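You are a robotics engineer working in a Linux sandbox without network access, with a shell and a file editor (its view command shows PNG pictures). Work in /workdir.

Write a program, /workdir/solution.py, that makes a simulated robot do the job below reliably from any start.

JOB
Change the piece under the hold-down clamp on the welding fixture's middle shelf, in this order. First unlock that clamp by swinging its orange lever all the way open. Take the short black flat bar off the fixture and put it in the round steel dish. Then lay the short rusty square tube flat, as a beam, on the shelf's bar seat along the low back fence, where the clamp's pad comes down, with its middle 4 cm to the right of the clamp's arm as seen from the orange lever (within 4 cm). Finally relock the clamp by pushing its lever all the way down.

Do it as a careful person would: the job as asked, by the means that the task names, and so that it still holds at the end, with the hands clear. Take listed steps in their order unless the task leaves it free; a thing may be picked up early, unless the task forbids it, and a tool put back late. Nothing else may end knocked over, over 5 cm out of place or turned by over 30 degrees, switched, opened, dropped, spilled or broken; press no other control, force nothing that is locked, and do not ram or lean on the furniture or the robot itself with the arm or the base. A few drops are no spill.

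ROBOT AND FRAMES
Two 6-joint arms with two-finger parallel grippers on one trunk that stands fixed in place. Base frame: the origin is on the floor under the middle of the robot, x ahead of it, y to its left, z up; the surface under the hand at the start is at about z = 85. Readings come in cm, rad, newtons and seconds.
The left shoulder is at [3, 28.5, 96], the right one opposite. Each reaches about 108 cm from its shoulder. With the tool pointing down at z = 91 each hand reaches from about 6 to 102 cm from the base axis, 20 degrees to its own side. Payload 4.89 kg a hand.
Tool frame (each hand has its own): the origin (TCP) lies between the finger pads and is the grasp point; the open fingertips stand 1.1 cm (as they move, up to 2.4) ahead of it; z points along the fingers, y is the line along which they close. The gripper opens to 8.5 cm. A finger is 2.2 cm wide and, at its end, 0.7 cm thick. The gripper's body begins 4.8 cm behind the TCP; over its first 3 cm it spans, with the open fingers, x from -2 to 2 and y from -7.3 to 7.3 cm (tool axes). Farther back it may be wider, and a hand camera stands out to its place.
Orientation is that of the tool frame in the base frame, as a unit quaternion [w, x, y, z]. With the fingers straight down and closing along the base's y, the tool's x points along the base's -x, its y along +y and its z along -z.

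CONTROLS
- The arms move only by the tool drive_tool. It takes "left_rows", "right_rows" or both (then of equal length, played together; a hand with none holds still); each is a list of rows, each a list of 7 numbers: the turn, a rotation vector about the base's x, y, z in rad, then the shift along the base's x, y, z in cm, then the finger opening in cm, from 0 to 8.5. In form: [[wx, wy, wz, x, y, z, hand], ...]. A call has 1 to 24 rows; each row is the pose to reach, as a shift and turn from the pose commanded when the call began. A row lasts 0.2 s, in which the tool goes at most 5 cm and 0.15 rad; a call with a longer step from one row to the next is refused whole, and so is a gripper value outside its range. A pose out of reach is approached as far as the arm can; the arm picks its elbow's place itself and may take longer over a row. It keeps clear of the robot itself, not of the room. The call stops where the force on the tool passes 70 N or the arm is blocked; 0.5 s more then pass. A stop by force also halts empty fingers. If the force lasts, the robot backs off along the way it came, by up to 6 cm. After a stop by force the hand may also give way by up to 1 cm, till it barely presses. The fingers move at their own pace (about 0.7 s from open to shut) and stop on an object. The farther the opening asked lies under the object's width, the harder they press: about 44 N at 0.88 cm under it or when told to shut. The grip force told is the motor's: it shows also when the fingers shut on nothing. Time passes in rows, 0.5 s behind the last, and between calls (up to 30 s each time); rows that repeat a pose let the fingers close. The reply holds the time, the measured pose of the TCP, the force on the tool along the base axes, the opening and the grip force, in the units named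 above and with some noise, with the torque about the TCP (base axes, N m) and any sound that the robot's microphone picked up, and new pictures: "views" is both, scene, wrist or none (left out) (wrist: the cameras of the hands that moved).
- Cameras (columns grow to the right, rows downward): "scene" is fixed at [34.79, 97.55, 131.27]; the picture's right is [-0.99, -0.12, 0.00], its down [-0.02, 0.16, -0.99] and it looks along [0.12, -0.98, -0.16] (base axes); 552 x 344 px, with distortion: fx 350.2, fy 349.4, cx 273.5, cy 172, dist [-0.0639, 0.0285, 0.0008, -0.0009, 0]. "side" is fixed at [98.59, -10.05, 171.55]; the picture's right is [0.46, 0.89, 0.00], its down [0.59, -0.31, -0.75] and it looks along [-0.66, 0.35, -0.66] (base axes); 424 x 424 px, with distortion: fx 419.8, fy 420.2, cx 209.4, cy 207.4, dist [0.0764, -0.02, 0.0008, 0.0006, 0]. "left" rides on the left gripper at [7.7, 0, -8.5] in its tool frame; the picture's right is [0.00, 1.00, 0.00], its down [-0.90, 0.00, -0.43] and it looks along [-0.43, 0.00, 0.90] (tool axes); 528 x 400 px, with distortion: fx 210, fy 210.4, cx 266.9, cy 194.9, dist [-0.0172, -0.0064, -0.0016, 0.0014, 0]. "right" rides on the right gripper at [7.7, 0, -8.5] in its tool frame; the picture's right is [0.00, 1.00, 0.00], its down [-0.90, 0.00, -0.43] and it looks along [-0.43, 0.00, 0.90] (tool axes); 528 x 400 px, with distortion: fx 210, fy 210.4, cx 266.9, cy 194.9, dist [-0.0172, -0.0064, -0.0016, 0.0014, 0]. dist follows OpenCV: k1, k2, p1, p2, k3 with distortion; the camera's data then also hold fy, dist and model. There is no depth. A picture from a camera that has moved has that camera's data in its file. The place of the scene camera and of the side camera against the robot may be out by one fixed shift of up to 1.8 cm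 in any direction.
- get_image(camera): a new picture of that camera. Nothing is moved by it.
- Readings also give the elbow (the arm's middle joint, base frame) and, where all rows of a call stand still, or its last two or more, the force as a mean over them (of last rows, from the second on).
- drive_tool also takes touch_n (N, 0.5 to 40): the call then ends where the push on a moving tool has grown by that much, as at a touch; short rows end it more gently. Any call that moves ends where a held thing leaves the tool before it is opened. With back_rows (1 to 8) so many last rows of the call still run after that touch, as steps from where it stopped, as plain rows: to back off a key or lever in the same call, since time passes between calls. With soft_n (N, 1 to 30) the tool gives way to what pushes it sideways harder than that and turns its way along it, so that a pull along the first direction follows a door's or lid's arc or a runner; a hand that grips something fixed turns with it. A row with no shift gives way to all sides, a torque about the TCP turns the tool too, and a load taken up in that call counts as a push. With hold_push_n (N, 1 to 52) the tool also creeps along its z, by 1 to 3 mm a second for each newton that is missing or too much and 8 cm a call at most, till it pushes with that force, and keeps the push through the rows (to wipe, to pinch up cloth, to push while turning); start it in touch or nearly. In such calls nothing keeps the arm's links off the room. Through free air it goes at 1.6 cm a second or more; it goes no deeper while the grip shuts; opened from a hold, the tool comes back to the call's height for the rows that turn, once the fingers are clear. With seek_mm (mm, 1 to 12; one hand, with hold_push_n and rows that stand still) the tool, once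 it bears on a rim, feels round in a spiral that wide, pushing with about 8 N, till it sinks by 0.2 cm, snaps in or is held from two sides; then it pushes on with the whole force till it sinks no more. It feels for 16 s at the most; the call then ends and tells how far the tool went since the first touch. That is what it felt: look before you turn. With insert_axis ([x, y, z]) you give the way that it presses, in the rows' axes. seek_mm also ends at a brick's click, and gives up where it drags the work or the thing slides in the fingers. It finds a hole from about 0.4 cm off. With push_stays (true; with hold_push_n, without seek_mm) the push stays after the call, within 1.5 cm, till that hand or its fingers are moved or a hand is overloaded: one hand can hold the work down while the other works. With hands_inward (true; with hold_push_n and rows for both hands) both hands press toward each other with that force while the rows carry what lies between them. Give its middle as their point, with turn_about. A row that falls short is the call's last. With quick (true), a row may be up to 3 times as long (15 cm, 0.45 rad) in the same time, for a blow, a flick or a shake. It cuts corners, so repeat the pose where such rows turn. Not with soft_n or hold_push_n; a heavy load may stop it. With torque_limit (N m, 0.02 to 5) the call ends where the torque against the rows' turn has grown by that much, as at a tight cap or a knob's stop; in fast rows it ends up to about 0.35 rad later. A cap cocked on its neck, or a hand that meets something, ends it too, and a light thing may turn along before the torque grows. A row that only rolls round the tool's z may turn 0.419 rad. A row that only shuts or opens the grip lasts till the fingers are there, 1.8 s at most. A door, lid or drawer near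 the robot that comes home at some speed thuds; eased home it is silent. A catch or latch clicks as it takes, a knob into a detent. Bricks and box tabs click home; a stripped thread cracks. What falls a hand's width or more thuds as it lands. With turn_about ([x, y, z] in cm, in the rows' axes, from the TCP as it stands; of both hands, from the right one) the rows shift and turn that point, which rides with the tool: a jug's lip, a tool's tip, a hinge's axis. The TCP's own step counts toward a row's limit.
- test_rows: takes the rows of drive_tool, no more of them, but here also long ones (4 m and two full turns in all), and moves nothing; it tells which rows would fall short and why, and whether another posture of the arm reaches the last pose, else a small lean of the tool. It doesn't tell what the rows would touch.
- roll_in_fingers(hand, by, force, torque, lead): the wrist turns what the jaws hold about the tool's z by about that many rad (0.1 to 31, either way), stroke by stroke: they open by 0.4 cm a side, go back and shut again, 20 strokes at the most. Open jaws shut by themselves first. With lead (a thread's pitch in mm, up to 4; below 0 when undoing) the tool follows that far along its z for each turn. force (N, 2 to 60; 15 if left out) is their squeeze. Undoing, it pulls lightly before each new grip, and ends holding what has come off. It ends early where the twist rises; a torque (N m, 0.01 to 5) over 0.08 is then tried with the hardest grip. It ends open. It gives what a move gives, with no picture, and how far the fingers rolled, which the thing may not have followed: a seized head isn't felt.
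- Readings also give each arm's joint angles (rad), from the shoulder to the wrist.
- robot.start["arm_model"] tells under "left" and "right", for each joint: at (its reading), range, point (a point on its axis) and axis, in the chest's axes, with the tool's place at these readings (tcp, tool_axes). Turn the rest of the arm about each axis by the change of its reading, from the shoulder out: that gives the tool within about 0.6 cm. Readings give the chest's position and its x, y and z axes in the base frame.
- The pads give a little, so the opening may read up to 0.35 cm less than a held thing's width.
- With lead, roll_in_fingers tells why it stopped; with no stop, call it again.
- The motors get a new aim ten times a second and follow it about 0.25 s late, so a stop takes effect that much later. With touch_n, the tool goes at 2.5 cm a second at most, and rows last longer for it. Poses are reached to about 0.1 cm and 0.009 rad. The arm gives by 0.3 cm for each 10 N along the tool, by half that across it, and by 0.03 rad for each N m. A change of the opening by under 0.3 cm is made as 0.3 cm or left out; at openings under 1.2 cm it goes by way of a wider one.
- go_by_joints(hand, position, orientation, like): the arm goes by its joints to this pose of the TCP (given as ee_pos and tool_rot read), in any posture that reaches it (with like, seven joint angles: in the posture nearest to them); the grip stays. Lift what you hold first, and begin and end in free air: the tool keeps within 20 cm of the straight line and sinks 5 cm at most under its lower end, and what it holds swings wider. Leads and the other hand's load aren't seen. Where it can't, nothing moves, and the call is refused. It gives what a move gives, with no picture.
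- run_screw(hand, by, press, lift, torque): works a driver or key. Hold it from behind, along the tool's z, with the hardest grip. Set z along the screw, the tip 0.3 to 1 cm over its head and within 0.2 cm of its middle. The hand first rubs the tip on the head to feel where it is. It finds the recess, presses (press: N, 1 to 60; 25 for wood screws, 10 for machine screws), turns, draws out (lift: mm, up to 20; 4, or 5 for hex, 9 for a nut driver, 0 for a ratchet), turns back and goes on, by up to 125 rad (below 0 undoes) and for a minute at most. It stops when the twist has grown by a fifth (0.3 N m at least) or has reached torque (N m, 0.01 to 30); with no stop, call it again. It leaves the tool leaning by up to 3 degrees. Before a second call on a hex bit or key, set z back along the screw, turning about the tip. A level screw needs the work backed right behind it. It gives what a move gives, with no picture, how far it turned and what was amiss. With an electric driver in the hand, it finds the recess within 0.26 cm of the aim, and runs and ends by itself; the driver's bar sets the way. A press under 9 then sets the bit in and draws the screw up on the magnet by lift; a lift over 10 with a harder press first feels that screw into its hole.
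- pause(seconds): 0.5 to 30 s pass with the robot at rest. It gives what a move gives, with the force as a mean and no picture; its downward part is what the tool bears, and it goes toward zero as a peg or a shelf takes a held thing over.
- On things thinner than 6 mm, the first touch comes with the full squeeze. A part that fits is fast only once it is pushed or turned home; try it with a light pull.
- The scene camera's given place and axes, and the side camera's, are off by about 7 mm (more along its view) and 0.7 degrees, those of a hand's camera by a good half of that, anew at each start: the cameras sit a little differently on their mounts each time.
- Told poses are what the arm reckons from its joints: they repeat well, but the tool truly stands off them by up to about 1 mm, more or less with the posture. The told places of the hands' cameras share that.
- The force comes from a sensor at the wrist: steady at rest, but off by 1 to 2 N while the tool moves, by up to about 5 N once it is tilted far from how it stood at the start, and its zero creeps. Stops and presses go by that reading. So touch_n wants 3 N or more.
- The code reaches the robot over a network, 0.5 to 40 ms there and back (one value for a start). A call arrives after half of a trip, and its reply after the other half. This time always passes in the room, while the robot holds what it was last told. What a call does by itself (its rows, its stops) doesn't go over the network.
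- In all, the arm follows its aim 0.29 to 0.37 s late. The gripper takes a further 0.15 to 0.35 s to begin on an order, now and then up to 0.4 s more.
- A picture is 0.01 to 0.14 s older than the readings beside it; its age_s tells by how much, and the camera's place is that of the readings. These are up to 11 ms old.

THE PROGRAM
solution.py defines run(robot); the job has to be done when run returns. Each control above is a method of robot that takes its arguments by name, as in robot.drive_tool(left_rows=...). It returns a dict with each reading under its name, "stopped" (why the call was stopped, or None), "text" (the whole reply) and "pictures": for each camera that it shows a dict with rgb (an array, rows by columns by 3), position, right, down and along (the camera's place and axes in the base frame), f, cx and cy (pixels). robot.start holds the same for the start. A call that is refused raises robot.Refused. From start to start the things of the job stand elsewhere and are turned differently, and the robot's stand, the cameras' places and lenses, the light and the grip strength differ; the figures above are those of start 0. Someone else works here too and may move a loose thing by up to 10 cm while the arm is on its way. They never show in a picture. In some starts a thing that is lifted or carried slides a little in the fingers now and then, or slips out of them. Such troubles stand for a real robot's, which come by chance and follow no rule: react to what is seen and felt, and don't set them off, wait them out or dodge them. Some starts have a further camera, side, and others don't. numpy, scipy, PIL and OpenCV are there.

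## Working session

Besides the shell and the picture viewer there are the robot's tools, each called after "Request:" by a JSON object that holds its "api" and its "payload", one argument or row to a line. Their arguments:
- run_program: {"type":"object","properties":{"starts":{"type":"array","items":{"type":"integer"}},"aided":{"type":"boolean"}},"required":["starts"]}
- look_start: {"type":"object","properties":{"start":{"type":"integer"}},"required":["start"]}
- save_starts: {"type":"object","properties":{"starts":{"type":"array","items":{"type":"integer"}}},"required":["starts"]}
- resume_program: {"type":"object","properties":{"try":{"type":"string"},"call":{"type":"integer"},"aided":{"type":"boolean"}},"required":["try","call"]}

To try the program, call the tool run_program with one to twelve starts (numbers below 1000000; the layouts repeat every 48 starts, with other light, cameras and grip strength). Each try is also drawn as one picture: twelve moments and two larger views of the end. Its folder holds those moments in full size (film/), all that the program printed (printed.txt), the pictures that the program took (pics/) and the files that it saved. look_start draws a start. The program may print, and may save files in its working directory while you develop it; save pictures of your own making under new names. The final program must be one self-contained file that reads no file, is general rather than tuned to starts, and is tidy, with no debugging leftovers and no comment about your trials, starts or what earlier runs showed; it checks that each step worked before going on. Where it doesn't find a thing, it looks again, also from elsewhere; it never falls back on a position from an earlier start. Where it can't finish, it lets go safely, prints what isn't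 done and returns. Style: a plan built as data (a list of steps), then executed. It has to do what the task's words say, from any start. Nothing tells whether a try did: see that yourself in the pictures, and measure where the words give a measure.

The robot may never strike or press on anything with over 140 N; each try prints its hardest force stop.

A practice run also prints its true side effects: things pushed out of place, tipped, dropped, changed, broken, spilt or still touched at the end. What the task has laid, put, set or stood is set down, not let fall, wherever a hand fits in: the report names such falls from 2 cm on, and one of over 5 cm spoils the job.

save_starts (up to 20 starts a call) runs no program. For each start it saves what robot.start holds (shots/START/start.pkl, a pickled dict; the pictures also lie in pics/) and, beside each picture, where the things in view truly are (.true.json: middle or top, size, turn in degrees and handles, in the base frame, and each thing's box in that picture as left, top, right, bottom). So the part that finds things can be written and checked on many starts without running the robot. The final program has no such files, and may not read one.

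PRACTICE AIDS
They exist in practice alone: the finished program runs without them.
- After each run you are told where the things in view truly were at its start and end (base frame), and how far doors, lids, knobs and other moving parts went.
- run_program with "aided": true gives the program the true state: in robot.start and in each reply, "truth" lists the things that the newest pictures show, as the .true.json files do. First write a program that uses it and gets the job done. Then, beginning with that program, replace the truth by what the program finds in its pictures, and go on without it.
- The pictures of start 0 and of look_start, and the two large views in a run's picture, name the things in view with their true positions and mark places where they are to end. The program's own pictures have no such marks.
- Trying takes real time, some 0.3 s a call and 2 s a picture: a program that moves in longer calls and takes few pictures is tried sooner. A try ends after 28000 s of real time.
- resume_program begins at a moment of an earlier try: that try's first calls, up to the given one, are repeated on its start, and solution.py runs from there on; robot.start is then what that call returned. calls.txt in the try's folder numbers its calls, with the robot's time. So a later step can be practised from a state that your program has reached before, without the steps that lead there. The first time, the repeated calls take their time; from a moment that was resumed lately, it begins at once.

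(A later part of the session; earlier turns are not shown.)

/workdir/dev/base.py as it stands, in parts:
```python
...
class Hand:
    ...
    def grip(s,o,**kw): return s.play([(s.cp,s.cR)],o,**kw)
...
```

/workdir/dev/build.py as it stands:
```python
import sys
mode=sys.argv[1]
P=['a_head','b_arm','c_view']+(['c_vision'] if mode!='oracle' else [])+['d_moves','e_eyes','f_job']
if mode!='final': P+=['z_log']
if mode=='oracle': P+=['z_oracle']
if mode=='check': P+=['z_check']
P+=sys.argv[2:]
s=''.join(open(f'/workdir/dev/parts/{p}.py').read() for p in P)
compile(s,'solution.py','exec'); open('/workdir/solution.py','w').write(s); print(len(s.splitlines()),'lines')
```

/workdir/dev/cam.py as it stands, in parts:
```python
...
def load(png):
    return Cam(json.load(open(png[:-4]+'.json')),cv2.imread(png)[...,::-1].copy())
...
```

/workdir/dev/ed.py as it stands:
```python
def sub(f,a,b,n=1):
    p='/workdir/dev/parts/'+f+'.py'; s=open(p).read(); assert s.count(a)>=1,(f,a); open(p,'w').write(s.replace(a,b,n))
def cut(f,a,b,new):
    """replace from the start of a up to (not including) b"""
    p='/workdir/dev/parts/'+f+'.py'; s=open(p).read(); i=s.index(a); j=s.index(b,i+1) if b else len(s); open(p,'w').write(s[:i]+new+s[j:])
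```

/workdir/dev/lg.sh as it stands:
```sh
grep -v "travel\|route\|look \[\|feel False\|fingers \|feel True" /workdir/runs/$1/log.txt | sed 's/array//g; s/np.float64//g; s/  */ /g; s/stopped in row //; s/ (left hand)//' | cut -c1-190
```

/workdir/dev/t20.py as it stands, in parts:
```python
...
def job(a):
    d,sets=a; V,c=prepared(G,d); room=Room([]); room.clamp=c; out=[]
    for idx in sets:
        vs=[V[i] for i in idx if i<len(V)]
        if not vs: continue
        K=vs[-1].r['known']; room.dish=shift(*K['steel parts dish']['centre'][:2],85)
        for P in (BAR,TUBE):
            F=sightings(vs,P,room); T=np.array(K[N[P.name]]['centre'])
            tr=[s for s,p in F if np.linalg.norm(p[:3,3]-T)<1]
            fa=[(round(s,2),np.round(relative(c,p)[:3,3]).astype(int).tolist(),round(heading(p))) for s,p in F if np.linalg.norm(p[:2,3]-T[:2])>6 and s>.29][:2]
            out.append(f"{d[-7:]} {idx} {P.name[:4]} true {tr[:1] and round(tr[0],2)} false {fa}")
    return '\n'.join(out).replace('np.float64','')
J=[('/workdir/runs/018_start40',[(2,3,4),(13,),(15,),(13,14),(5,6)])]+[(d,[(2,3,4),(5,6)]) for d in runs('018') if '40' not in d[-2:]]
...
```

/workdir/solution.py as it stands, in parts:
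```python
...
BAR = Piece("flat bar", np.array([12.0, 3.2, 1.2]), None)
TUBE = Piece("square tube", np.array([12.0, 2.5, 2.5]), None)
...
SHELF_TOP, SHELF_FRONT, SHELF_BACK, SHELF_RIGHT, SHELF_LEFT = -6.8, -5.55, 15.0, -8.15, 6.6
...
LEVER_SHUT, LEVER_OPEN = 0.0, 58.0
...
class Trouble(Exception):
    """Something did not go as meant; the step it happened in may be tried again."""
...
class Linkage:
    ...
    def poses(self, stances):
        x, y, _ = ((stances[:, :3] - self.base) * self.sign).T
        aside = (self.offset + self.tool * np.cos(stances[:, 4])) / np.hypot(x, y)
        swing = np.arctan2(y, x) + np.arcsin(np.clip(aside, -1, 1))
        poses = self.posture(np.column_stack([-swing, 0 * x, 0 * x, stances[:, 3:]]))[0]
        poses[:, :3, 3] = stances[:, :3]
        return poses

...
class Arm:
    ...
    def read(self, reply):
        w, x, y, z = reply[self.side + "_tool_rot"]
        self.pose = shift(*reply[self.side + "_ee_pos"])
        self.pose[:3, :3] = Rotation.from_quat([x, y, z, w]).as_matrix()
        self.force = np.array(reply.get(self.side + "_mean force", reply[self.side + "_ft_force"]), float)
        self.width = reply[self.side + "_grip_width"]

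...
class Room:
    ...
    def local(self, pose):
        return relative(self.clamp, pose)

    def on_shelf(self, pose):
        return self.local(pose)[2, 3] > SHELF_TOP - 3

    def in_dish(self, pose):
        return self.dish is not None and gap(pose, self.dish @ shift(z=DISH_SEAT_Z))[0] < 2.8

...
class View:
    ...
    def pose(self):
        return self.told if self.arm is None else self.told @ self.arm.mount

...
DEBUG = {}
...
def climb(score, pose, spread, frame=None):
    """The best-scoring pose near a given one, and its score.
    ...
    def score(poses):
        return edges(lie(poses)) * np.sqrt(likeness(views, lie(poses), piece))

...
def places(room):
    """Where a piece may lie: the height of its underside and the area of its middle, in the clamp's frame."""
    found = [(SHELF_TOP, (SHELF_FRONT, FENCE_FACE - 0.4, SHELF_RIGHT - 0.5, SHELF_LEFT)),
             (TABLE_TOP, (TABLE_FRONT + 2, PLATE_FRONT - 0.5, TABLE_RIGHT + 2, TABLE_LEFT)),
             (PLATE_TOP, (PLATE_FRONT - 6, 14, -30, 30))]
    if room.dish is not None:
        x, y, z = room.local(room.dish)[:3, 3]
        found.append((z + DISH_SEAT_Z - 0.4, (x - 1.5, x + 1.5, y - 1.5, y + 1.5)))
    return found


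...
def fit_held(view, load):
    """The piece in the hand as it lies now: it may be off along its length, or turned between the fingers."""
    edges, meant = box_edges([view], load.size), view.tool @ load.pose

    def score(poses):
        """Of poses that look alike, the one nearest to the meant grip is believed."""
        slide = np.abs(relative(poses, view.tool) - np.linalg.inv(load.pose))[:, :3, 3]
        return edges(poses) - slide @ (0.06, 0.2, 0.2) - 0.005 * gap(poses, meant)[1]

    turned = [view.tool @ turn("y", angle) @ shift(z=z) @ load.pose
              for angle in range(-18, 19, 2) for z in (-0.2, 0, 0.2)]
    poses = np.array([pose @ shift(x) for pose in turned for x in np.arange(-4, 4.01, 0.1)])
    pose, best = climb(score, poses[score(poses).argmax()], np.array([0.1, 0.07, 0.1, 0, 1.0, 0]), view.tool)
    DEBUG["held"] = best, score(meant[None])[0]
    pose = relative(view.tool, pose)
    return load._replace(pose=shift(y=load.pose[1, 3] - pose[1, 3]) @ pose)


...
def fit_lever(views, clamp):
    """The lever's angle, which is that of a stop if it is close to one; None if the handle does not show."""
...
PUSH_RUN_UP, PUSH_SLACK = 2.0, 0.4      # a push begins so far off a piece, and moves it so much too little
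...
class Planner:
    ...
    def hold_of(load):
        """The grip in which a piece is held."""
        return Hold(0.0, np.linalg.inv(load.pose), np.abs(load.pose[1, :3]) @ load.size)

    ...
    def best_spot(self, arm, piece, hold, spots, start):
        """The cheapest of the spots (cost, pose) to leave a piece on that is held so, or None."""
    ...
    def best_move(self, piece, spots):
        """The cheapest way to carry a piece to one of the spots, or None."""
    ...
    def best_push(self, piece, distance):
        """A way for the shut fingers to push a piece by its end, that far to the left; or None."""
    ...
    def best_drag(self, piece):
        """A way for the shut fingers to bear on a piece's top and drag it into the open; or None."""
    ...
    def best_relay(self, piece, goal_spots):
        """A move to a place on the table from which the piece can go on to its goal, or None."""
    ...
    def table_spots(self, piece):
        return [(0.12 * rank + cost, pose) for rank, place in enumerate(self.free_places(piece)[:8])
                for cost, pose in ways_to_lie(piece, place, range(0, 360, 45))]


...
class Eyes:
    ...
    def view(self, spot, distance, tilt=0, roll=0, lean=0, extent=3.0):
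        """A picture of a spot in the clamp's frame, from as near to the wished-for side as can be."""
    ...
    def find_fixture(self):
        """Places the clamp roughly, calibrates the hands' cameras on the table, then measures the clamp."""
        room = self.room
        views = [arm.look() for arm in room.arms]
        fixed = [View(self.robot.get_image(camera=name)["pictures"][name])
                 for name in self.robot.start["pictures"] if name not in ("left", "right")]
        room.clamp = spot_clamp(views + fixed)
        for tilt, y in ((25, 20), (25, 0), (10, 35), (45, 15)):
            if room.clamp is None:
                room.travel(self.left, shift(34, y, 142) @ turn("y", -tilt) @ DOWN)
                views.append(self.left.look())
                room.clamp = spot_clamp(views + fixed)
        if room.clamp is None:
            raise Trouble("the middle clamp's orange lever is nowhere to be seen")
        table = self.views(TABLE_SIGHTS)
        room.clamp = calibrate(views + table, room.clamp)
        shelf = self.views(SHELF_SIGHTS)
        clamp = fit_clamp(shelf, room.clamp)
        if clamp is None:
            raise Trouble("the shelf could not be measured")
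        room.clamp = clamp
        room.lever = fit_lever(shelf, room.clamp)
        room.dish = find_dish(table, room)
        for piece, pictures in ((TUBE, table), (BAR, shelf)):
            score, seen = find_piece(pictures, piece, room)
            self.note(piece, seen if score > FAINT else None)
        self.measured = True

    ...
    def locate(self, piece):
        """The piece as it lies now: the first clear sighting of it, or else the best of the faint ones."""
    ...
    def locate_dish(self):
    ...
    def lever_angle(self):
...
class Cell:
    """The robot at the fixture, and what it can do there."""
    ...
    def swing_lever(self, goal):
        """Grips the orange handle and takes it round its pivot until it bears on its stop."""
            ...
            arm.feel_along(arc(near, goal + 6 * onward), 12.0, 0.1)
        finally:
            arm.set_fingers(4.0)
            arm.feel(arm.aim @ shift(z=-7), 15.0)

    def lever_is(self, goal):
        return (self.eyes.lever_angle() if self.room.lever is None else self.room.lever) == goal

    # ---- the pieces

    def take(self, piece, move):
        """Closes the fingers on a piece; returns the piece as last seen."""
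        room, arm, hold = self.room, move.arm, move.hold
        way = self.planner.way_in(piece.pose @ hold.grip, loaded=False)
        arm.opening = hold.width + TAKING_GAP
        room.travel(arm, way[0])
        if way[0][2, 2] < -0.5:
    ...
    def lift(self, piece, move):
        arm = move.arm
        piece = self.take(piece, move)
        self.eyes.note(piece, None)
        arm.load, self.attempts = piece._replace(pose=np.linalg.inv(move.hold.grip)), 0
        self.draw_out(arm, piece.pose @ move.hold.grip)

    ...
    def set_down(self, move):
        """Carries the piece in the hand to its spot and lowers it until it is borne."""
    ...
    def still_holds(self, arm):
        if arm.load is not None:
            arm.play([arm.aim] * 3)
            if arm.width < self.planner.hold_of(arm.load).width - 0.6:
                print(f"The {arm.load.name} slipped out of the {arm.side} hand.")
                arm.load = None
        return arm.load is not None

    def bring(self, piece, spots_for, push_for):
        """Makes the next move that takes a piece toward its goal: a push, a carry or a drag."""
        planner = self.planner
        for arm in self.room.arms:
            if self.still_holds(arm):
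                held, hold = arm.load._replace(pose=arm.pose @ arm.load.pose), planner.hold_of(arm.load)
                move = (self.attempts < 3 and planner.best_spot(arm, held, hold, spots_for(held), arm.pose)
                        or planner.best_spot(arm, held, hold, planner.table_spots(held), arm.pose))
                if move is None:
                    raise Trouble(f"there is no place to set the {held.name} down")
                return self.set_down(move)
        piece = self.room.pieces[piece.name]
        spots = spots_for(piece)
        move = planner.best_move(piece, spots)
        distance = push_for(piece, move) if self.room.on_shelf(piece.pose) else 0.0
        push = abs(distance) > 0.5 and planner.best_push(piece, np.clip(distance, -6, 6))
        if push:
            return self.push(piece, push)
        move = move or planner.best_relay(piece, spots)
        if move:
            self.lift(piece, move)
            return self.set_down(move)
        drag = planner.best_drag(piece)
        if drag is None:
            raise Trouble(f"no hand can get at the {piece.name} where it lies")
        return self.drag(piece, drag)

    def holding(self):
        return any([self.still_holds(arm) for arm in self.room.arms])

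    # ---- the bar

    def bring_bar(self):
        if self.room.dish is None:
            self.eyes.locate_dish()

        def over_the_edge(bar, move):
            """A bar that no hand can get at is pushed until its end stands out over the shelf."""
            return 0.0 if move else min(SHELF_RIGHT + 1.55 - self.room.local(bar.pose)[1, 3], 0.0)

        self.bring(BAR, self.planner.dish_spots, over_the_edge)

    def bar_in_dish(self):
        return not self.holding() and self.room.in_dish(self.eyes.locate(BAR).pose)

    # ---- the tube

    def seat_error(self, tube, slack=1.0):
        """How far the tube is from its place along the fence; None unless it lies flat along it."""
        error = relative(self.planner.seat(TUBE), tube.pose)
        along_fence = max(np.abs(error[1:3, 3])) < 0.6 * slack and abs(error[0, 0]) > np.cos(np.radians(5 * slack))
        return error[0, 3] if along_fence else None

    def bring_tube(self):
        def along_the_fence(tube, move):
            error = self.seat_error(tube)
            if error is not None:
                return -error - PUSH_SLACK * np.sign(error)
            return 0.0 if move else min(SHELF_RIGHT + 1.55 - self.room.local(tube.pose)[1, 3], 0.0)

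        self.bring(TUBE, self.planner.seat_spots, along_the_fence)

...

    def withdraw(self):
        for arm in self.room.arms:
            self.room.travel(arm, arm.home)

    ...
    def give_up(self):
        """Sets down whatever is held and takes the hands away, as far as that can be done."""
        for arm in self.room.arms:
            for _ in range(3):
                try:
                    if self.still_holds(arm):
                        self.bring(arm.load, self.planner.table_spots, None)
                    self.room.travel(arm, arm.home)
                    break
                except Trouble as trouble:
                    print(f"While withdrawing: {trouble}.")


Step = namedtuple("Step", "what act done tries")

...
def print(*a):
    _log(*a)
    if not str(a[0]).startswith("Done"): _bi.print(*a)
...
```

Request:
{"api": "run_program", "payload": {
  "starts": [40,3,13,29,8,18],
  "aided": true
}}

```text
start 40: the program ran to its end; ended at 409 s after 147 calls; force stops 0; side effects: none; picture: runs/022_start40/film.png
truly, at the start (base frame, cm): middle clamp lever middle [77.8, 13.8, 116.8], turned to -0.0 degrees (shut 0.0, open 58.0); flat bar middle [94.0, 10.0, 112.9], turned -90.0 degrees; steel parts dish middle [66.3, -23.9, 87.1], turned -9.0 degrees; rusty tube end middle [73.7, 21.9, 86.3], turned -89.0 degrees; crossbar seat top [95.4, 15.1, 112.3], turned -90.0 degrees
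truly, at the end (base frame, cm): middle clamp lever middle [77.8, 13.8, 116.8], turned to -0.0 degrees (shut 0.0, open 58.0); flat bar middle [66.2, -23.7, 87.3], turned -171.0 degrees; steel parts dish middle [66.3, -23.9, 87.1], turned -9.0 degrees; rusty tube end middle [95.3, 10.0, 113.6], turned 90.0 degrees; crossbar seat top [95.4, 15.1, 112.3], turned -90.0 degrees
truly, parts that move: middle clamp lever turns from 0 (shut) to 58 (open) degrees: -0 at the start, -0 to 57.9 on the way, -0 at the end; middle clamp bar turns from -1 (shut) to 82 (open) degrees: -0 at the start, -0 to 79.5 on the way, 0 at the end; right clamp bar turns from -1 (shut) to 82 (open) degrees: 0 at the start, 0 to 0 on the way, -0 at the end; right push clamp lever turns from 0 (shut) to 98 (open) degrees: 0 at the start, 0 to 0 on the way, 0 at the end; right clamp lever turns from 0 (shut) to 58 (open) degrees: -0 at the start, -0 to -0 on the way, 0 at the end; left clamp bar turns from -1 (shut) to 82 (open) degrees: 0 at the start, 0 to 0 on the way, -0 at the end; left push clamp plunger slides from -1 (shut) to 14 (open) mm: 12.1 at the start, 12.1 to 12.1 on the way, 12.1 at the end; left push clamp lever turns from 0 (shut) to 98 (open) degrees: 98 at the start, 98 to 98 on the way, 98 at the end
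clock 409.4 calls 147 cpu 34.1

start 3: the program ran to its end; ended at 406 s after 151 calls; force stops 0; side effects: none; picture: runs/022_start3/film.png
truly, at the start (base frame, cm): middle clamp lever middle [77.8, 13.8, 116.8], turned to -0.0 degrees (shut 0.0, open 58.0); flat bar middle [94.0, 10.0, 112.9], turned -90.0 degrees; steel parts dish middle [65.4, -9.2, 87.1], turned 141.0 degrees; rusty tube end middle [70.4, 14.7, 86.3], turned 80.0 degrees; crossbar seat top [95.4, 15.1, 112.3], turned -90.0 degrees
truly, at the end (base frame, cm): middle clamp lever middle [77.8, 13.8, 116.8], turned to -0.0 degrees (shut 0.0, open 58.0); flat bar middle [65.1, -9.1, 87.3], turned -146.0 degrees; steel parts dish middle [65.4, -9.4, 87.1], turned 139.0 degrees; rusty tube end middle [95.3, 9.8, 113.6], turned -90.0 degrees; crossbar seat top [95.4, 15.1, 112.3], turned -90.0 degrees
truly, parts that move: middle clamp lever turns from 0 (shut) to 58 (open) degrees: -0 at the start, -0 to 57.9 on the way, -0 at the end; middle clamp bar turns from -1 (shut) to 82 (open) degrees: -0 at the start, -0 to 79.6 on the way, 0 at the end; right clamp bar turns from -1 (shut) to 82 (open) degrees: 0 at the start, 0 to 0 on the way, -0 at the end; right push clamp plunger slides from -1 (shut) to 14 (open) mm: 0 at the start, 0 to 0 on the way, -0 at the end; right push clamp lever turns from 0 (shut) to 98 (open) degrees: 0 at the start, 0 to 0 on the way, 0 at the end; right clamp lever turns from 0 (shut) to 58 (open) degrees: -0 at the start, -0 to -0 on the way, 0 at the end; left clamp bar turns from -1 (shut) to 82 (open) degrees: 0 at the start, 0 to 0 on the way, -0 at the end; left push clamp lever turns from 0 (shut) to 98 (open) degrees: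 98 at the start, 98 to 98 on the way, 98 at the end
clock 406.4 calls 151 cpu 33.0

start 13: the program ran to its end; ended at 317 s after 126 calls; force stops 0; side effects: none; picture: runs/022_start13/film.png
truly, at the start (base frame, cm): middle clamp lever middle [62.8, 8.8, 116.8], turned to -0.0 degrees (shut 0.0, open 58.0); flat bar middle [79.0, 5.0, 112.9], turned -90.0 degrees; steel parts dish middle [49.9, -9.3, 87.1], turned -126.0 degrees; rusty tube end middle [52.6, 17.2, 86.3], turned 0.0 degrees; crossbar seat top [80.4, 10.1, 112.3], turned -90.0 degrees; right clamp bar middle [76.3, -21.0, 138.7], turned to 0.0 degrees (shut -1.0, open 82.0)
truly, at the end (base frame, cm): middle clamp lever middle [62.8, 8.8, 116.8], turned to -0.0 degrees (shut 0.0, open 58.0); flat bar middle [49.5, -9.4, 87.3], turned 103.0 degrees; steel parts dish middle [49.9, -9.3, 87.1], turned -126.0 degrees; rusty tube end middle [80.3, 4.5, 113.6], turned 89.0 degrees; crossbar seat top [80.4, 10.1, 112.3], turned -90.0 degrees; left clamp bar middle [76.3, 41.2, 138.1], turned to -0.0 degrees (shut -1.0, open 82.0); left push clamp lever middle [77.1, 43.6, 133.6], turned to 98.0 degrees (shut 0.0, open 98.0)
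truly, parts that move: middle clamp lever turns from 0 (shut) to 58 (open) degrees: -0 at the start, -0 to 58 on the way, -0 at the end; right clamp bar turns from -1 (shut) to 82 (open) degrees: 0 at the start, 0 to 0 on the way, -0 at the end; middle clamp bar turns from -1 (shut) to 82 (open) degrees: -0 at the start, -0 to 79.8 on the way, 0 at the end; right clamp lever turns from 0 (shut) to 58 (open) degrees: -0 at the start, -0 to -0 on the way, 0 at the end; left clamp bar turns from -1 (shut) to 82 (open) degrees: 0 at the start, 0 to 0 on the way, -0 at the end; left push clamp lever turns from 0 (shut) to 98 (open) degrees: 98 at the start, 98 to 98 on the way, 98 at the end; left clamp lever turns from 0 (shut) to 58 (open) degrees: 0 at the start, 0 to 0 on the way, 0 at the end; torch trigger slides from 0 (shut) to 5 (open) mm: -0 at the start, -0 to -0 on the way, -0 at the end
clock 316.9 calls 126 cpu 28.2

start 29: the program ran to its end; ended at 250 s after 105 calls; force stops 0; side effects: none; picture: runs/022_start29/film.png
truly, at the start (base frame, cm): middle clamp lever middle [57.8, 13.8, 116.8], turned to -0.0 degrees (shut 0.0, open 58.0); flat bar middle [74.0, 10.0, 112.9], turned -90.0 degrees; steel parts dish middle [41.2, -15.9, 87.1], turned 81.0 degrees; rusty tube end middle [51.4, 4.4, 86.3], turned 80.0 degrees; crossbar seat top [75.4, 15.1, 112.3], turned -90.0 degrees; right clamp bar middle [71.3, -16.0, 138.7], turned to 0.0 degrees (shut -1.0, open 82.0); right push clamp lever middle [74.7, -23.6, 133.5], turned to 0.0 degrees (shut 0.0, open 98.0); right clamp lever middle [72.9, -29.5, 138.7], turned to -0.0 degrees (shut 0.0, open 58.0); middle clamp bar middle [71.4, 13.8, 118.2], turned to -0.0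 degrees (shut -1.0, open 82.0)
truly, at the end (base frame, cm): middle clamp lever middle [57.8, 13.8, 116.8], turned to -0.0 degrees (shut 0.0, open 58.0); flat bar middle [41.0, -15.6, 87.1], turned 121.0 degrees; steel parts dish middle [41.0, -15.7, 87.1], turned 83.0 degrees; rusty tube end middle [75.3, 9.8, 113.6], turned 90.0 degrees; crossbar seat top [75.4, 15.1, 112.3], turned -90.0 degrees; left clamp bar middle [71.3, 46.2, 138.1], turned to -0.0 degrees (shut -1.0, open 82.0); left push clamp lever middle [72.1, 48.6, 133.6], turned to 98.0 degrees (shut 0.0, open 98.0); left clamp lever middle [72.9, 59.7, 138.1], turned to 0.0 degrees (shut 0.0, open 58.0); left push clamp plunger middle [76.1, 47.0, 133.6], slid to 1.21 (shut -0.1, open 1.4); foot plate middle [42.4, -50.0, 91.3], turned -90.0 degrees; right clamp lever middle [72.9, -29.5, 138.7], turned to 0.0 degrees (shut 0.0, open 58.0); foot plate middle [43.3, -50.2, 90.7], turned -90.0 degrees
truly, parts that move: middle clamp lever turns from 0 (shut) to 58 (open) degrees: -0 at the start, -0 to 57.9 on the way, -0 at the end; right clamp bar turns from -1 (shut) to 82 (open) degrees: 0 at the start, 0 to 0 on the way, -0 at the end; right push clamp lever turns from 0 (shut) to 98 (open) degrees: 0 at the start, 0 to 0 on the way, 0 at the end; right clamp lever turns from 0 (shut) to 58 (open) degrees: -0 at the start, -0 to -0 on the way, 0 at the end; middle clamp bar turns from -1 (shut) to 82 (open) degrees: -0 at the start, -0 to 79.6 on the way, 0 at the end; left clamp bar turns from -1 (shut) to 82 (open) degrees: 0 at the start, 0 to 0 on the way, -0 at the end; left push clamp plunger slides from -1 (shut) to 14 (open) mm: 12.1 at the start, 12.1 to 12.1 on the way, 12.1 at the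 end; left push clamp lever turns from 0 (shut) to 98 (open) degrees: 98 at the start, 98 to 98 on the way, 98 at the end
clock 249.7 calls 105 cpu 25.2

start 8: the program ran to its end; ended at 326 s after 133 calls; force stops 0; side effects: none; picture: runs/022_start8/film.png
truly, at the start (base frame, cm): middle clamp lever middle [42.8, 23.8, 116.8], turned to -0.0 degrees (shut 0.0, open 58.0); flat bar middle [59.0, 20.0, 112.9], turned -90.0 degrees; steel parts dish middle [32.7, -20.9, 87.1], turned 171.0 degrees; rusty tube end middle [30.9, 17.7, 86.3], turned -72.0 degrees; crossbar seat top [60.4, 25.1, 112.3], turned -90.0 degrees; right clamp bar middle [56.3, -6.0, 138.7], turned to 0.0 degrees (shut -1.0, open 82.0); right push clamp plunger middle [61.1, -5.6, 133.5], slid to 0.0 (shut -0.1, open 1.4); right clamp lever middle [57.9, -19.5, 138.7], turned to -0.0 degrees (shut 0.0, open 58.0); middle clamp bar middle [56.4, 23.8, 118.2], turned to -0.0 degrees (shut -1.0, open 82.0); left clamp bar middle [56.3, 56.2, 138.1], turned to 0.0 degrees (shut -1.0, open 82.0); left push clamp lever middle [57.1, 58.6, 133.6], turned to 98.0 degrees (shut 0.0, open 98.0); left push clamp plunger middle [61.1, 57.0, 133.6], slid to 1.21 (shut -0.1, open 1.4); foot plate middle [60.9, -2.6, 104.8], turned -90.0 degrees; welding fixture middle [58.7, 24.8, 115.6], turned -90.0 degrees; left clamp lever middle [57.9, 69.7, 138.1], turned to -0.0 degrees (shut 0.0, open 58.0)
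truly, at the end (base frame, cm): middle clamp lever middle [42.8, 23.8, 116.8], turned to -0.0 degrees (shut 0.0, open 58.0); flat bar middle [32.7, -21.0, 87.3], turned 90.0 degrees; steel parts dish middle [32.7, -20.9, 87.1], turned 171.0 degrees; rusty tube end middle [60.3, 19.9, 113.6], turned -90.0 degrees; crossbar seat top [60.4, 25.1, 112.3], turned -90.0 degrees; left clamp bar middle [56.3, 56.2, 138.1], turned to -0.0 degrees (shut -1.0, open 82.0); left push clamp lever middle [57.1, 58.6, 133.6], turned to 98.0 degrees (shut 0.0, open 98.0); left push clamp plunger middle [61.1, 57.0, 133.6], slid to 1.21 (shut -0.1, open 1.4); left clamp lever middle [57.9, 69.7, 138.1], turned to 0.0 degrees (shut 0.0, open 58.0); middle clamp bar middle [56.4, 23.8, 118.2], turned to 0.0 degrees (shut -1.0, open 82.0); right clamp lever middle [57.9, -19.5, 138.7], turned to 0.0 degrees (shut 0.0, open 58.0); foot plate middle [60.4, 51.8, 104.8], turned -90.0 degrees; foot plate middle [27.4, -40.0, 91.3], turned -90.0 degrees; foot plate middle [28.3, -40.2, 90.7], turned -90.0 degrees; foot plate middle [28.0, -40.2, 90.1], turned -90.0 degrees
truly, parts that move: middle clamp lever turns from 0 (shut) to 58 (open) degrees: -0 at the start, -0 to 58 on the way, -0 at the end; right clamp bar turns from -1 (shut) to 82 (open) degrees: 0 at the start, 0 to 0 on the way, -0 at the end; right push clamp plunger slides from -1 (shut) to 14 (open) mm: 0 at the start, 0 to 0 on the way, 0 at the end; right clamp lever turns from 0 (shut) to 58 (open) degrees: -0 at the start, -0 to -0 on the way, 0 at the end; middle clamp bar turns from -1 (shut) to 82 (open) degrees: -0 at the start, -0 to 79.8 on the way, 0 at the end; left clamp bar turns from -1 (shut) to 82 (open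) degrees: 0 at the start, 0 to 0 on the way, -0 at the end; left push clamp lever turns from 0 (shut) to 98 (open) degrees: 98 at the start, 98 to 98 on the way, 98 at the end; left push clamp plunger slides from -1 (shut) to 14 (open) mm: 12.1 at the start, 12.1 to 12.1 on the way, 12.1 at the end
Trying to put the flat bar in the dish: the fingers did not close squarely on the flat bar.
clock 326.4 calls 133 cpu 31.9

start 18: the program ran to its end; ended at 417 s after 165 calls; force stops 0; side effects: none; picture: runs/022_start18/film.png
truly, at the start (base frame, cm): middle clamp lever middle [72.8, 28.8, 116.8], turned to -0.0 degrees (shut 0.0, open 58.0); flat bar middle [89.0, 25.0, 112.9], turned -90.0 degrees; steel parts dish middle [58.7, -14.7, 87.1], turned -164.0 degrees; rusty tube end middle [60.1, 21.8, 86.3], turned 63.0 degrees; crossbar seat top [90.4, 30.1, 112.3], turned -90.0 degrees
truly, at the end (base frame, cm): middle clamp lever middle [72.8, 28.8, 116.8], turned to -0.0 degrees (shut 0.0, open 58.0); flat bar middle [58.4, -14.4, 87.3], turned -143.0 degrees; steel parts dish middle [58.7, -14.7, 87.1], turned -164.0 degrees; rusty tube end middle [90.4, 25.1, 113.6], turned 91.0 degrees; crossbar seat top [90.4, 30.1, 112.3], turned -90.0 degrees
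truly, parts that move: middle clamp lever turns from 0 (shut) to 58 (open) degrees: -0 at the start, -0 to 58 on the way, -0 at the end; middle clamp bar turns from -1 (shut) to 82 (open) degrees: -0 at the start, -0 to 79.8 on the way, 0 at the end; right clamp bar turns from -1 (shut) to 82 (open) degrees: 0 at the start, 0 to 0 on the way, -0 at the end; right push clamp lever turns from 0 (shut) to 98 (open) degrees: 0 at the start, 0 to 0 on the way, 0 at the end; right clamp lever turns from 0 (shut) to 58 (open) degrees: -0 at the start, -0 to -0 on the way, 0 at the end; left clamp bar turns from -1 (shut) to 82 (open) degrees: 0 at the start, 0 to 0 on the way, -0 at the end; left push clamp plunger slides from -1 (shut) to 14 (open) mm: 12.1 at the start, 12.1 to 12.1 on the way, 12.1 at the end; left push clamp lever turns from 0 (shut) to 98 (open) degrees: 98 at the start, 98 to 98 on the way, 98 at the end
clock 417.3 calls 165 cpu 31.4
```

```bash
cd /workdir; for s in 40 3 13 29 8 18; do echo "== $s"; sh dev/lg.sh 022_start$s | grep -E "BAD|PUSH|DRAG|LIFT|Trying|relock|held" | cut -c1-170;  sh dev/lg.sh 022_start$s | sed -n '/Done: relock/,$p' | grep "square tube" | cut -c1-130; done
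```

```text
== 40
 V piece BAD flat bar (([ 8.93, -2.31, -6.2 ]), 88) err [-1.55 -0.05 -0. -2.49] [0.53 0.46] true (([ 8.98, -3.86, -6.2 ]), -90.0, 0)
 PUSH flat bar [ 8.97 -3.83 -6.2 ] -2.77 ('left', 'z', ([ 0.47, -0.84, -0.26]), 'x', ([ 0.13, -0.23, 0.97]))
 PUSH flat bar [ 4.62 -0.87 -6.2 ] -5.73 ('left', 'z', ([ 0.31, -0.81, -0.5 ]), 'x', ([ 0.93, 0.36, -0. ]))
 LIFT flat bar [ 4.81 -6.63 -6.2 ] left grip [-4.5 2.36 0. ] z [ 0.34 -0.94 -0. ] spot [-18.8 -38.9 -30.43]
 V held flat bar moved [0.06 0. 0.1 ] 0.5 err [0.02 0.01 0.01] [0.78 0.67]
 LIFT square tube [-11.52 8.25 -32.85] left grip [ 4.5 -0. 1.58] z [-0.39 0. -0.92] spot [10.48 -6.2 -5.55]
 V held square tube moved [-0.01 0. 0.03] 0.7 err [-0.06 0.02 0.12] [0.6 0.58]
 PUSH square tube [10.33 -6.34 -5.55] 2.74 ('right', 'z', ([ 0.66, 0.25, -0.71]), 'x', ([ 0.36, -0.93, 0. ]))
Done: relock the middle clamp.
 V piece BAD square tube (([10.36, -5.26, -5.55]), -90) err [-1.4 -0.08 -0.05 0.15] [0.45 0.37] true (([10.28, -3.86, -5.5 ]), 90.0, 90)
 V piece BAD square tube (([10.36, -5.26, -5.55]), -90) err [-1.4 -0.08 -0.05 0.15] [0.45 0.37] true (([10.28, -3.86, -5.5 ]), 90.
== 3
 V piece BAD flat bar (([ 8.93, -2.32, -6.2 ]), 91) err [-1.43 -0.08 -0. 0.57] [0.54 0.5 ] true (([ 9. , -3.75, -6.2 ]), -90.0, 0)
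 PUSH flat bar [ 9. -3.7 -6.2] -2.9 ('left', 'z', ([ 0.49, -0.83, -0.26]), 'x', ([ 0.13, -0.22, 0.97]))
 PUSH flat bar [ 4.31 -1.23 -6.2 ] -5.37 None
 DRAG flat bar [ 4.31 -1.23 -6.2 ] ('right', 'on', ([ 3.51, -5.06, -3.45]), 'by', ([ 4.2 , -5.06, 0. ]), 'z', ([ 0.43, 0.75, -0.5 ]), 'x', ([0.25, 0.43, 0.87]))
 LIFT flat bar [ 8.15 -6.19 -6.2 ] left grip [-4.5 2.37 -0. ] z [ 0.39 -0.92 0. ] spot [-19.11 -24.01 -30.43]
 V held flat bar moved [-0.11 0. 0.19] 1.4 err [-0.11 -0.06 0.12] [0.61 0.39]
 LIFT square tube [-14.87 0.91 -32.85] left grip [ 4.5 -0. 1.58] z [-0.39 0. -0.92] spot [10.48 -6.2 -5.55]
 V held square tube moved [-0.01 0. 0.05] 0.7 err [-0.16 -0.02 0.11] [0.66 0.61]
 PUSH square tube [10.3 -6.48 -5.55] 2.88 ('right', 'z', ([ 0.6 , 0.37, -0.71]), 'x', ([-0.52, 0.85, -0. ]))
Done: relock the middle clamp.
 V piece BAD square tube (([10.27, -5.26, -5.55]), -89) err [ 1.31 -0.02 -0.05 1.16] [0.44 0.37] true (([10.3 , -3.95, -5.5 ]), -90.0, 90)
 V piece BAD square tube (([10.27, -5.26, -5.55]), -89) err [ 1.31 -0.02 -0.05 1.16] [0.44 0.37] true (([10.3 , -3.95, -5.5 ]), -9
== 13
 V piece BAD flat bar (([ 8.93, -2.3 , -6.2 ]), 92) err [-1.55 -0.12 -0. 2.33] [0.55 0.51] true (([ 9.04, -3.85, -6.2 ]), -90.0, 0)
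 PUSH flat bar [ 9.03 -3.79 -6.2 ] -2.81 ('left', 'z', ([ 0.48, -0.84, -0.26]), 'x', ([ 0.13, -0.23, 0.97]))
 LIFT flat bar [ 8.98 -6.51 -6.2 ] left grip [-5. 2.37 -0. ] z [ 0.39 -0.92 0. ] spot [-19.01 -17.73 -30.43]
 V held flat bar moved [ 0.17 -0. 0.3 ] 3.9 err [-0.18 -0.02 -0.09] [0.46 0.37]
 V piece BAD flat bar (([-20.71, -18.31, -30.9 ]), -77) err [-0.08 0.24 0.9 -0.19] [0.49 0.47] true (([-20.49, -18.19, -31.8 ]), 103.0, 167)
 LIFT square tube [-17.49 8.52 -32.85] left grip [-4.5 0. 1.58] z [ 0.39 0. -0.92] spot [10.48 -6.2 -5.55]
 V held BAD square tube moved [0.03 0. 0.2 ] 2.1 err [-0.37 -0.08 -0.36] [0.55 0.43]
 PUSH square tube [10.31 -6.44 -5.55] 2.84 ('left', 'z', ([ 0.67, 0.54, -0.5 ]), 'x', ([ 0.63, -0.78, 0. ]))
Done: relock the middle clamp.
 V piece square tube (([10.31, -4.37, -5.55]), 89) err [-0.01 0.03 -0.05 -0. ] [0.53 0.43] true (([10.34, -4.35, -5.5 ]), 89.0, 90
== 29
 V piece BAD flat bar (([ 8.89, -2.25, -6.2 ]), 94) err [-1.72 0.04 -0. 3.79] [0.54 0.49] true (([ 8.84, -3.97, -6.2 ]), -90.0, 0)
 LIFT flat bar [ 8.99 -3.71 -6.2 ] left grip [-5. 0. 1.93] z [ 0. 0. -1.] spot [-23.87 -29.75 -31.5 ]
 V held flat bar moved [-0.16 0. -0.02] 0.2 err [-0.21 0.06 0.03] [0.7 0.6]
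 LIFT square tube [-13.73 -9.48 -32.85] left grip [-3. 0. 1.34] z [ 0. 0. -1.] spot [10.48 -4. -5.55]
 V held square tube moved [-0.11 0. 0.14] 2.5 err [-0.16 -0.06 -0.03] [0.67 0.48]
Done: relock the middle clamp.
 V piece square tube (([10.31, -4.06, -5.55]), 89) err [ 0.12 -0.16 -0.05 -0.81] [0.42 0.39] true (([10.14, -4.18, -5.5 ]), 90.0, 
== 8
 V piece BAD flat bar (([ 8.85, -2.32, -6.2 ]), 88) err [-1.44 -0.28 -0. -2.12] [0.54 0.47] true (([ 9.13, -3.76, -6.2 ]), -90.0, 0)
 LIFT flat bar [ 9.03 -3.87 -6.2 ] left grip [-5. 0. 1.93] z [ 0. 0. -1.] spot [-17.3 -44.66 -31.5 ]
 PUSH flat bar [ 6.89 -2.07 -6.2 ] -4.53 ('left', 'z', ([ 0.33, -0.8 , -0.5 ]), 'x', ([-0.19, 0.46, -0.87]))
 LIFT flat bar [ 6.9 -6.52 -6.2 ] left grip [-3.5 0. 1.93] z [ 0. 0. -1.] spot [-17.3 -44.66 -31.5 ]
 V held BAD flat bar moved [0.09 0. 0.52] 8.4 err [ 0.18 -0.02 0.44] [0.66 0.59]
 LIFT square tube [-19.21 -6.15 -32.85] left grip [-3. 0. 1.34] z [ 0. 0. -1.] spot [10.48 -4. -5.55]
 V held square tube moved [0.02 0. 0.05] 0.9 err [0.14 0.01 0.07] [0.52 0.5 ]
Done: relock the middle clamp.
 V piece square tube (([10.21, -4.08, -5.55]), 90) err [ 0.22 -0.21 -0.05 -0.15] [0.42 0.34] true (([10.43, -3.85, -5.5 ]), -90.0,
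== 18
 V piece BAD flat bar (([ 8.93, -2.15, -6.2 ]), 89) err [-1.7 -0.12 -0. -1.04] [0.54 0.49] true (([ 9.04, -3.85, -6.2 ]), -90.0, 0)
 PUSH flat bar [ 8.98 -3.82 -6.2 ] -2.78 None
 DRAG flat bar [ 8.98 -3.82 -6.2 ] ('left', 'on', ([ 8.18, -9.96, -3.45]), 'by', ([-0.47, -2.48, 0. ]), 'z', ([ 0.43, 0.75, -0.5 ]), 'x', ([-0.25, -0.43, -0.87]))
 LIFT flat bar [ 8.62 -5.9 -6.2 ] left grip [-5. 2.34 -0. ] z [ 0.53 -0.85 0. ] spot [-20.76 -44.63 -30.43]
 V held flat bar moved [-0.01 -0. 0.12] 0.9 err [-0.06 -0.03 -0.06] [0.48 0.42]
 LIFT square tube [-19.97 -6.96 -32.85] left grip [-4.5 0. 1.58] z [ 0.39 0. -0.92] spot [10.48 -6.2 -5.55]
 V held square tube moved [-0.13 0. 0.03] 0.3 err [-0.11 -0. 0.07] [0.64 0.5 ]
 PUSH square tube [10.45 -6.41 -5.55] 2.81 ('left', 'z', ([ 0.65, 0.58, -0.5 ]), 'x', ([-0.37, -0.33, -0.87]))
 PUSH square tube [ 8.24 -1.15 -5.55] -5.45 ('left', 'z', ([ 0.4 , -0.77, -0.5 ]), 'x', ([-0.89, -0.46, 0. ]))
 LIFT square tube [ 7.98 -6.17 -5.55] left grip [-5. 0. 1.58] z [ 0.45 0. -0.89] spot [10.48 -6.2 -5.55]
 V held square tube moved [-0.12 0. 0.18] 0.3 err [-0.08 0.07 0.18] [0.63 0.6 ]
 PUSH square tube [10.44 -6.53 -5.55] 2.93 ('left', 'z', ([ 0.65, 0.57, -0.5 ]), 'x', ([-0.38, -0.33, -0.87]))
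Done: relock the middle clamp.
 V piece square tube (([10.34, -3.82, -5.55]), 90) err [-0.07 0.11 -0.05 -0.87] [0.51 0.39] true (([10.44, -3.75, -5.5 ]), 91.0, 9
```

```bash
cd /workdir; for s in 40 3; do grep -v "route" runs/022_start$s/log.txt | sed 's/array//g; s/np.float64//g; s/  */ /g' | awk '/PUSH/{c++} c==1' | head -14 | cut -c1-190; done;  grep -v "route" runs/022_start18/log.txt | sed 's/array//g; s/np.float64//g; s/  */ /g' | awk '/PUSH square/{c++} c==1' | head -14 | cut -c1-190; ls runs/022_start18 | head -8;  ls runs/022_start18/film
```

```text
 PUSH flat bar [ 8.97 -3.83 -6.2 ] -2.77 ('left', 'z', ([ 0.47, -0.84, -0.26]), 'x', ([ 0.13, -0.23, 0.97]))
 travel [33] left at [ 5.63 11.47 -3.15] err [-0.06 0. -0.04] F [ 0. -0.4 0.9] w 0.0 z [ 0.48 -0.84 -0.26] clk 84.9
 feel False [34] left at [ 8.43 6.41 -4.74] err [-0.1 -0.01 -0.07] F [ 0.33 -0.27 1.05] w 0.0
 feel False [35] left at [ 8.41 1.61 -4.69] err [-0.06 -0.03 -0.02] F [0.45 0.17 0.89] w 0.0
 feel False [36] left at [ 8.4 2.8 -4.69] err [-0.02 -0.01 0. ] F [ 0.31 -0.22 0.93] w 0.0
 feel False [37] left at [ 5.53 7.84 -3.16] err [-0.06 -0.02 -0.02] F [ 0.34 -0.33 0.71] w 0.0
 travel [40] left at [ 1.56 -6.16 6.5 ] err [-0.01 0.02 -0. ] F [-0.4 0.6 1.2] w 8.5 z [ 0.5 -0. -0.87] clk 109.2
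 look [41]
 V piece flat bar (([ 4.67, -0.9 , -6.2 ]), 90) err [-0.06 -0.02 -0. -0.69] [0.4 0.28] true (([ 4.68, -0.95, -6.2 ]), -89.0, 0)
 travel [42] left at [-8.95 -8.95 7.32] err [ 0.03 0.02 -0.02] F [-0.8 1.1 1.9] w 8.5 z [ 0.66 0.34 -0.67] clk 112.7
 look [43]
 V piece flat bar (([ 4.62, -0.87, -6.2 ]), 91) err [-0.09 -0.06 -0. -0.07] [0.57 0.4 ] true (([ 4.68, -0.95, -6.2 ]), -89.0, 0)
 PUSH flat bar [ 9. -3.7 -6.2] -2.9 ('left', 'z', ([ 0.49, -0.83, -0.26]), 'x', ([ 0.13, -0.22, 0.97]))
 travel [33] left at [ 5.45 11.47 -3.07] err [-0.05 -0.08 0.04] F [ 5. 3.2 -0.2] w 0.0 z [ 0.49 -0.83 -0.26] clk 85.0
 feel False [34] left at [ 8.44 6.5 -4.64] err [ 0.03 -0.03 0.03] F [ 5.66 3.19 -1.51] w 0.0
 feel False [35] left at [ 8.42 1.57 -4.65] err [ 0. -0.06 0.02] F [ 5.14 3.13 -2.25] w 0.0
 feel False [36] left at [ 8.43 2.68 -4.56] err [ 0.02 -0.09 0.09] F [ 5.4 2.86 -1.41] w 0.0
 feel False [37] left at [ 5.48 7.76 -3.05] err [-0.04 -0.03 0.05] F [ 5.22 2.74 -2.39] w 0.0
 travel [40] left at [ 1.68 -6.24 6.53] err [ 0.02 -0.04 0. ] F [1.3 1. 0.4] w 8.52 z [ 0.5 0. -0.87] clk 110.0
 look [41]
 V piece flat bar (([ 4.31, -1.23, -6.2 ]), 89) err [-0.11 0. -0. 0.44] [0.42 0.32] true (([ 4.31, -1.34, -6.2 ]), -91.0, 0)
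 travel [42] left at [-2.83 -5.9 6.27] err [ 0.01 -0.02 0.09] F [ 0.8 -0.1 1.6] w 8.52 z [ 0.47 0.34 -0.81] clk 112.3
 look [43]
 V piece flat bar (([ 4.31, -1.23, -6.2 ]), 90) err [-0.11 0. -0. 0.52] [0.58 0.44] true (([ 4.31, -1.34, -6.2 ]), -91.0, 0)
 PUSH square tube [10.45 -6.41 -5.55] 2.81 ('left', 'z', ([ 0.65, 0.58, -0.5 ]), 'x', ([-0.37, -0.33, -0.87]))
 travel [92] left at [ 5.55 -20. -0.65] err [-0.01 -0.03 0.06] F [-0.4 -1.9 1.1] w 0.0 z [ 0.65 0.58 -0.5 ] clk 227.6
 feel False [93] left at [ 9.45 -16.52 -3.65] err [ 0.01 -0.02 0.06] F [-0.61 -2.06 1. ] w 0.0
 feel False [94] left at [ 9.27 -11.74 -3.65] err [-0.02 -0.05 0.06] F [-0.47 -2.87 0.96] w 0.0
 feel False [95] left at [ 9.31 -12.99 -3.61] err [ 0. -0.05 0.04] F [-0.63 -1.72 0.77] w 0.0
 feel False [96] left at [ 5.44 -16.47 -0.61] err [ 0. -0.06 0.04] F [-0.27 -2.02 0.86] w 0.0
 travel [97] left at [ 0.06 -4.71 12.21] err [-0.05 0.04 -0.01] F [ 0.7 -1.3 -0.4] w 8.53 z [ 0.5 0. -0.87] clk 245.2
 look [98]
 V piece square tube (([ 8.19, -1.25, -5.55]), 88) err [-0.1 0.06 -0.05 -0.23] [0.63 0.48] true (([ 8.25, -1.15, -5.5 ]), 88.0, 90)
 travel [100] left at [ 1.07 -5.9 6.79] err [ 0.03 -0. -0.04] F [ 0. -1.6 0.6] w 8.5 z [ 0.47 0.34 -0.81] clk 248.4
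 look [101]
 V piece square tube (([ 8.24, -1.15, -5.55]), 87) err [-0.01 0.01 -0.05 -0.81] [0.62 0.51] true (([ 8.25, -1.15, -5.5 ]), 88.0, 90)
calls.txt
film
film.png
log.txt
pics
printed.txt
solution.py
view_001.pkl
00_0s.png
01_14s.png
02_55s.png
03_71s.png
04_97s.png
05_121s.png
06_159s.png
07_190s.png
08_245s.png
09_294s.png
10_369s.png
11_417s.png
```

```bash
cd /workdir/dev && cat > /tmp/e6.py <<'EOF'
import sys; sys.path.insert(0,'/workdir/dev')
from ed import *
cut('f_job','    def lever_is(','    # ---- the pieces','''    def lever_is(self, goal):
        return self.eyes.lever_angle() == goal

''')
sub('e_eyes','''        room.lever = fit_lever(shelf, room.clamp)
        room.dish''','''        room.dish''')
cut('f_job','    def bring(','    # ---- the bar','''    def holder(self):
        """The arm that holds a piece, if any does."""
        return next((arm for arm in self.room.arms if self.still_holds(arm)), None)

    def unload(self, arm, spots_for):
        """Sets the held piece down on one of its spots; on the table if it cannot get there in this grip."""
        planner = self.planner
        held, hold = arm.load._replace(pose=arm.pose @ arm.load.pose), planner.hold_of(arm.load)
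        move = (self.attempts < 3 and planner.best_spot(arm, held, hold, spots_for(held), arm.pose)
                or planner.best_spot(arm, held, hold, planner.table_spots(held), arm.pose))
        if move is None:
            raise Trouble(f"there is no place to set the {held.name} down")
        self.set_down(move)

    def bring(self, name, spots_for, push_for):
        """Makes the next move that takes a piece toward its goal: a push, a carry or a drag."""
        planner, arm, piece = self.planner, self.holder(), self.room.pieces.get(name)
        if arm is not None:
            return self.unload(arm, spots_for)
        if piece is None:
            raise Trouble(f"the {name} has to be found again")
        spots = spots_for(piece)
        move = planner.best_move(piece, spots)
        distance = push_for(piece, move) if self.room.on_shelf(piece.pose) else 0.0
        push = abs(distance) > 0.5 and planner.best_push(piece, np.clip(distance, -6, 6))
        if push:
            return self.push(piece, push)
        move = move or planner.best_relay(piece, spots)
        if move:
            self.lift(piece, move)
            return self.set_down(move)
        drag = planner.best_drag(piece)
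        if drag is None:
            raise Trouble(f"no hand can get at the {name} where it lies")
        return self.drag(piece, drag)

    def over_the_edge(self, piece, move):
        """A piece that no hand can get at is pushed so far that its end stands out over the shelf's side."""
        return 0.0 if move else min(SHELF_RIGHT + 1.55 - self.room.local(piece.pose)[1, 3], 0.0)

''')
cut('f_job','    def bring_bar(','    # ---- the tube','''    def bring_bar(self):
        if self.room.dish is None:
            self.eyes.locate_dish()
        self.bring(BAR.name, self.planner.dish_spots, self.over_the_edge)

    def bar_in_dish(self):
        return not self.holder() and self.room.in_dish(self.eyes.locate(BAR).pose)

''')
cut('f_job','    def bring_tube(','    def withdraw(','''    def along_the_fence(self, tube, move):
        """A tube that lies along the fence is pushed the rest of its way."""
        error = self.seat_error(tube)
        return self.over_the_edge(tube, move) if error is None else -error - PUSH_SLACK * np.sign(error)

    def bring_tube(self):
        self.bring(TUBE.name, self.planner.seat_spots, self.along_the_fence)

    def tube_seated(self, slack=1.0):
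        error = None if self.holder() else self.seat_error(self.eyes.locate(TUBE), slack)
        return error is not None and abs(error) < 0.9 * slack

    # ---- the end

    def all_in_place(self):
        """The shut clamp hides a part of the tube, whose place can then be judged only roughly."""
        return self.tube_seated(slack=3.0) and self.bar_in_dish()

''')
sub('f_job','self.bring(arm.load, self.planner.table_spots, None)','self.unload(arm, self.planner.table_spots)')
cut('f_job','Step = namedtuple(',None,'''# A step acts until it is seen to be done; if its tries run out, the plan goes on from the step named in back.
Step = namedtuple("Step", "what act done tries back", defaults=[None])

PLAN = [
    Step("find the fixture", lambda cell: cell.eyes.find_fixture(), lambda cell: cell.eyes.measured, 4),
    Step("unlock the middle clamp", lambda cell: cell.swing_lever(LEVER_OPEN),
         lambda cell: cell.lever_is(LEVER_OPEN), 4),
    Step("put the flat bar in the dish", Cell.bring_bar, Cell.bar_in_dish, 20),
    Step("lay the tube on the bar seat", Cell.bring_tube, Cell.tube_seated, 20),
    Step("relock the middle clamp", lambda cell: cell.swing_lever(LEVER_SHUT),
         lambda cell: cell.lever_is(LEVER_SHUT), 2, back="unlock the middle clamp"),
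    Step("see that both pieces are still in place", None, Cell.all_in_place, 0, back="unlock the middle clamp"),
    Step("take the hands away", Cell.withdraw, Cell.withdrawn, 2),
]
SETBACKS = 2        # how often the plan may go back


def carry_out(cell, step):
    """Checks whether the step is done, and acts while it is not and tries are left."""
    cell.planner.doubt = 0.0
    for left in range(step.tries, -1, -1):
        try:
            if step.done(cell):
                return True
            if left:
                step.act(cell)
                cell.planner.doubt += 0.15
        except Trouble as trouble:
            print(f"Trying to {step.what}: {trouble}.")
            cell.planner.doubt += 0.4
    return False


def run(robot):
    cell, names = Cell(robot), [step.what for step in PLAN]
    index, setbacks = 0, 0
    while index < len(PLAN):
        step = PLAN[index]
        if carry_out(cell, step):
            print(f"Done: {step.what}.")
            index += 1
        elif step.back and setbacks < SETBACKS:
            print(f"Could not {step.what}; going back to {step.back}.")
            index, setbacks = names.index(step.back), setbacks + 1
        else:
            cell.give_up()
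            print(f"Not done: {'; '.join(names[index:])}.")
            return
''')
sub('c_vision','''    pose, best = climb(score, poses[score(poses).argmax()], np.array([0.1, 0.07, 0.1, 0, 1.0, 0]), view.tool)
    DEBUG["held"] = best, score(meant[None])[0]
''','''    pose, _ = climb(score, poses[score(poses).argmax()], np.array([0.1, 0.07, 0.1, 0, 1.0, 0]), view.tool)
    DEBUG["held"] = score(pose[None])[0], score(meant[None])[0]
''')
s=open('/workdir/dev/build.py').read()
s=s.replace("compile(s,","if mode=='final': s=''.join(l for l in s.splitlines(True) if not l.lstrip().startswith('DEBUG'))\ncompile(s,")
open('/workdir/dev/build.py','w').write(s)
EOF
python /tmp/e6.py; cd /workdir; python dev/build.py final; awk 'length>120 {print FILENAME":"FNR": "length": "$0}' solution.py; grep -n DEBUG solution.py
```

```text
1733 lines
solution.py:656: 121:     groups = [[blob for blob, error in zip(blobs, errors(guess, blobs)) if np.hypot(*error) < 0.06] for guess in guesses]
solution.py:695: 130:     points = np.vstack([view.on_level(pixels, TABLE_Z) for view, pixels in zip(views, holes) if len(pixels)] + [np.empty((0, 3))])
solution.py:820: 132:         spans = [(-half, half, 1.5)] if axis else [(-half, half, 1.0), (-half - 3, -half - 0.5, -0.5), (half + 0.5, half + 3, -0.5)]
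solution.py:837: 121:     spots = [(x * (length / 2 - 0.6), y * (width / 2 - 0.5), height / 2) for x in np.linspace(-1, 1, 9) for y in (-1, 1)]
solution.py:1144: 127:                 (-PUSH_RUN_UP, 6), (-PUSH_RUN_UP, 0), (abs(distance), 0), (abs(distance) - 1.2, 0), (abs(distance) - 1.2, 6))])
solution.py:1194: 121:             step = turn("z", angle)[:3, :3] @ way * min(np.cos(np.radians(angle / 1.5)), 8 / (np.linalg.norm(way) + 0.1))
solution.py:1207: 121:             best = self.best_stroke(piece, np.stack([above, on, shift(*step) @ on, shift(*step) @ above], axis=1), costs)
```

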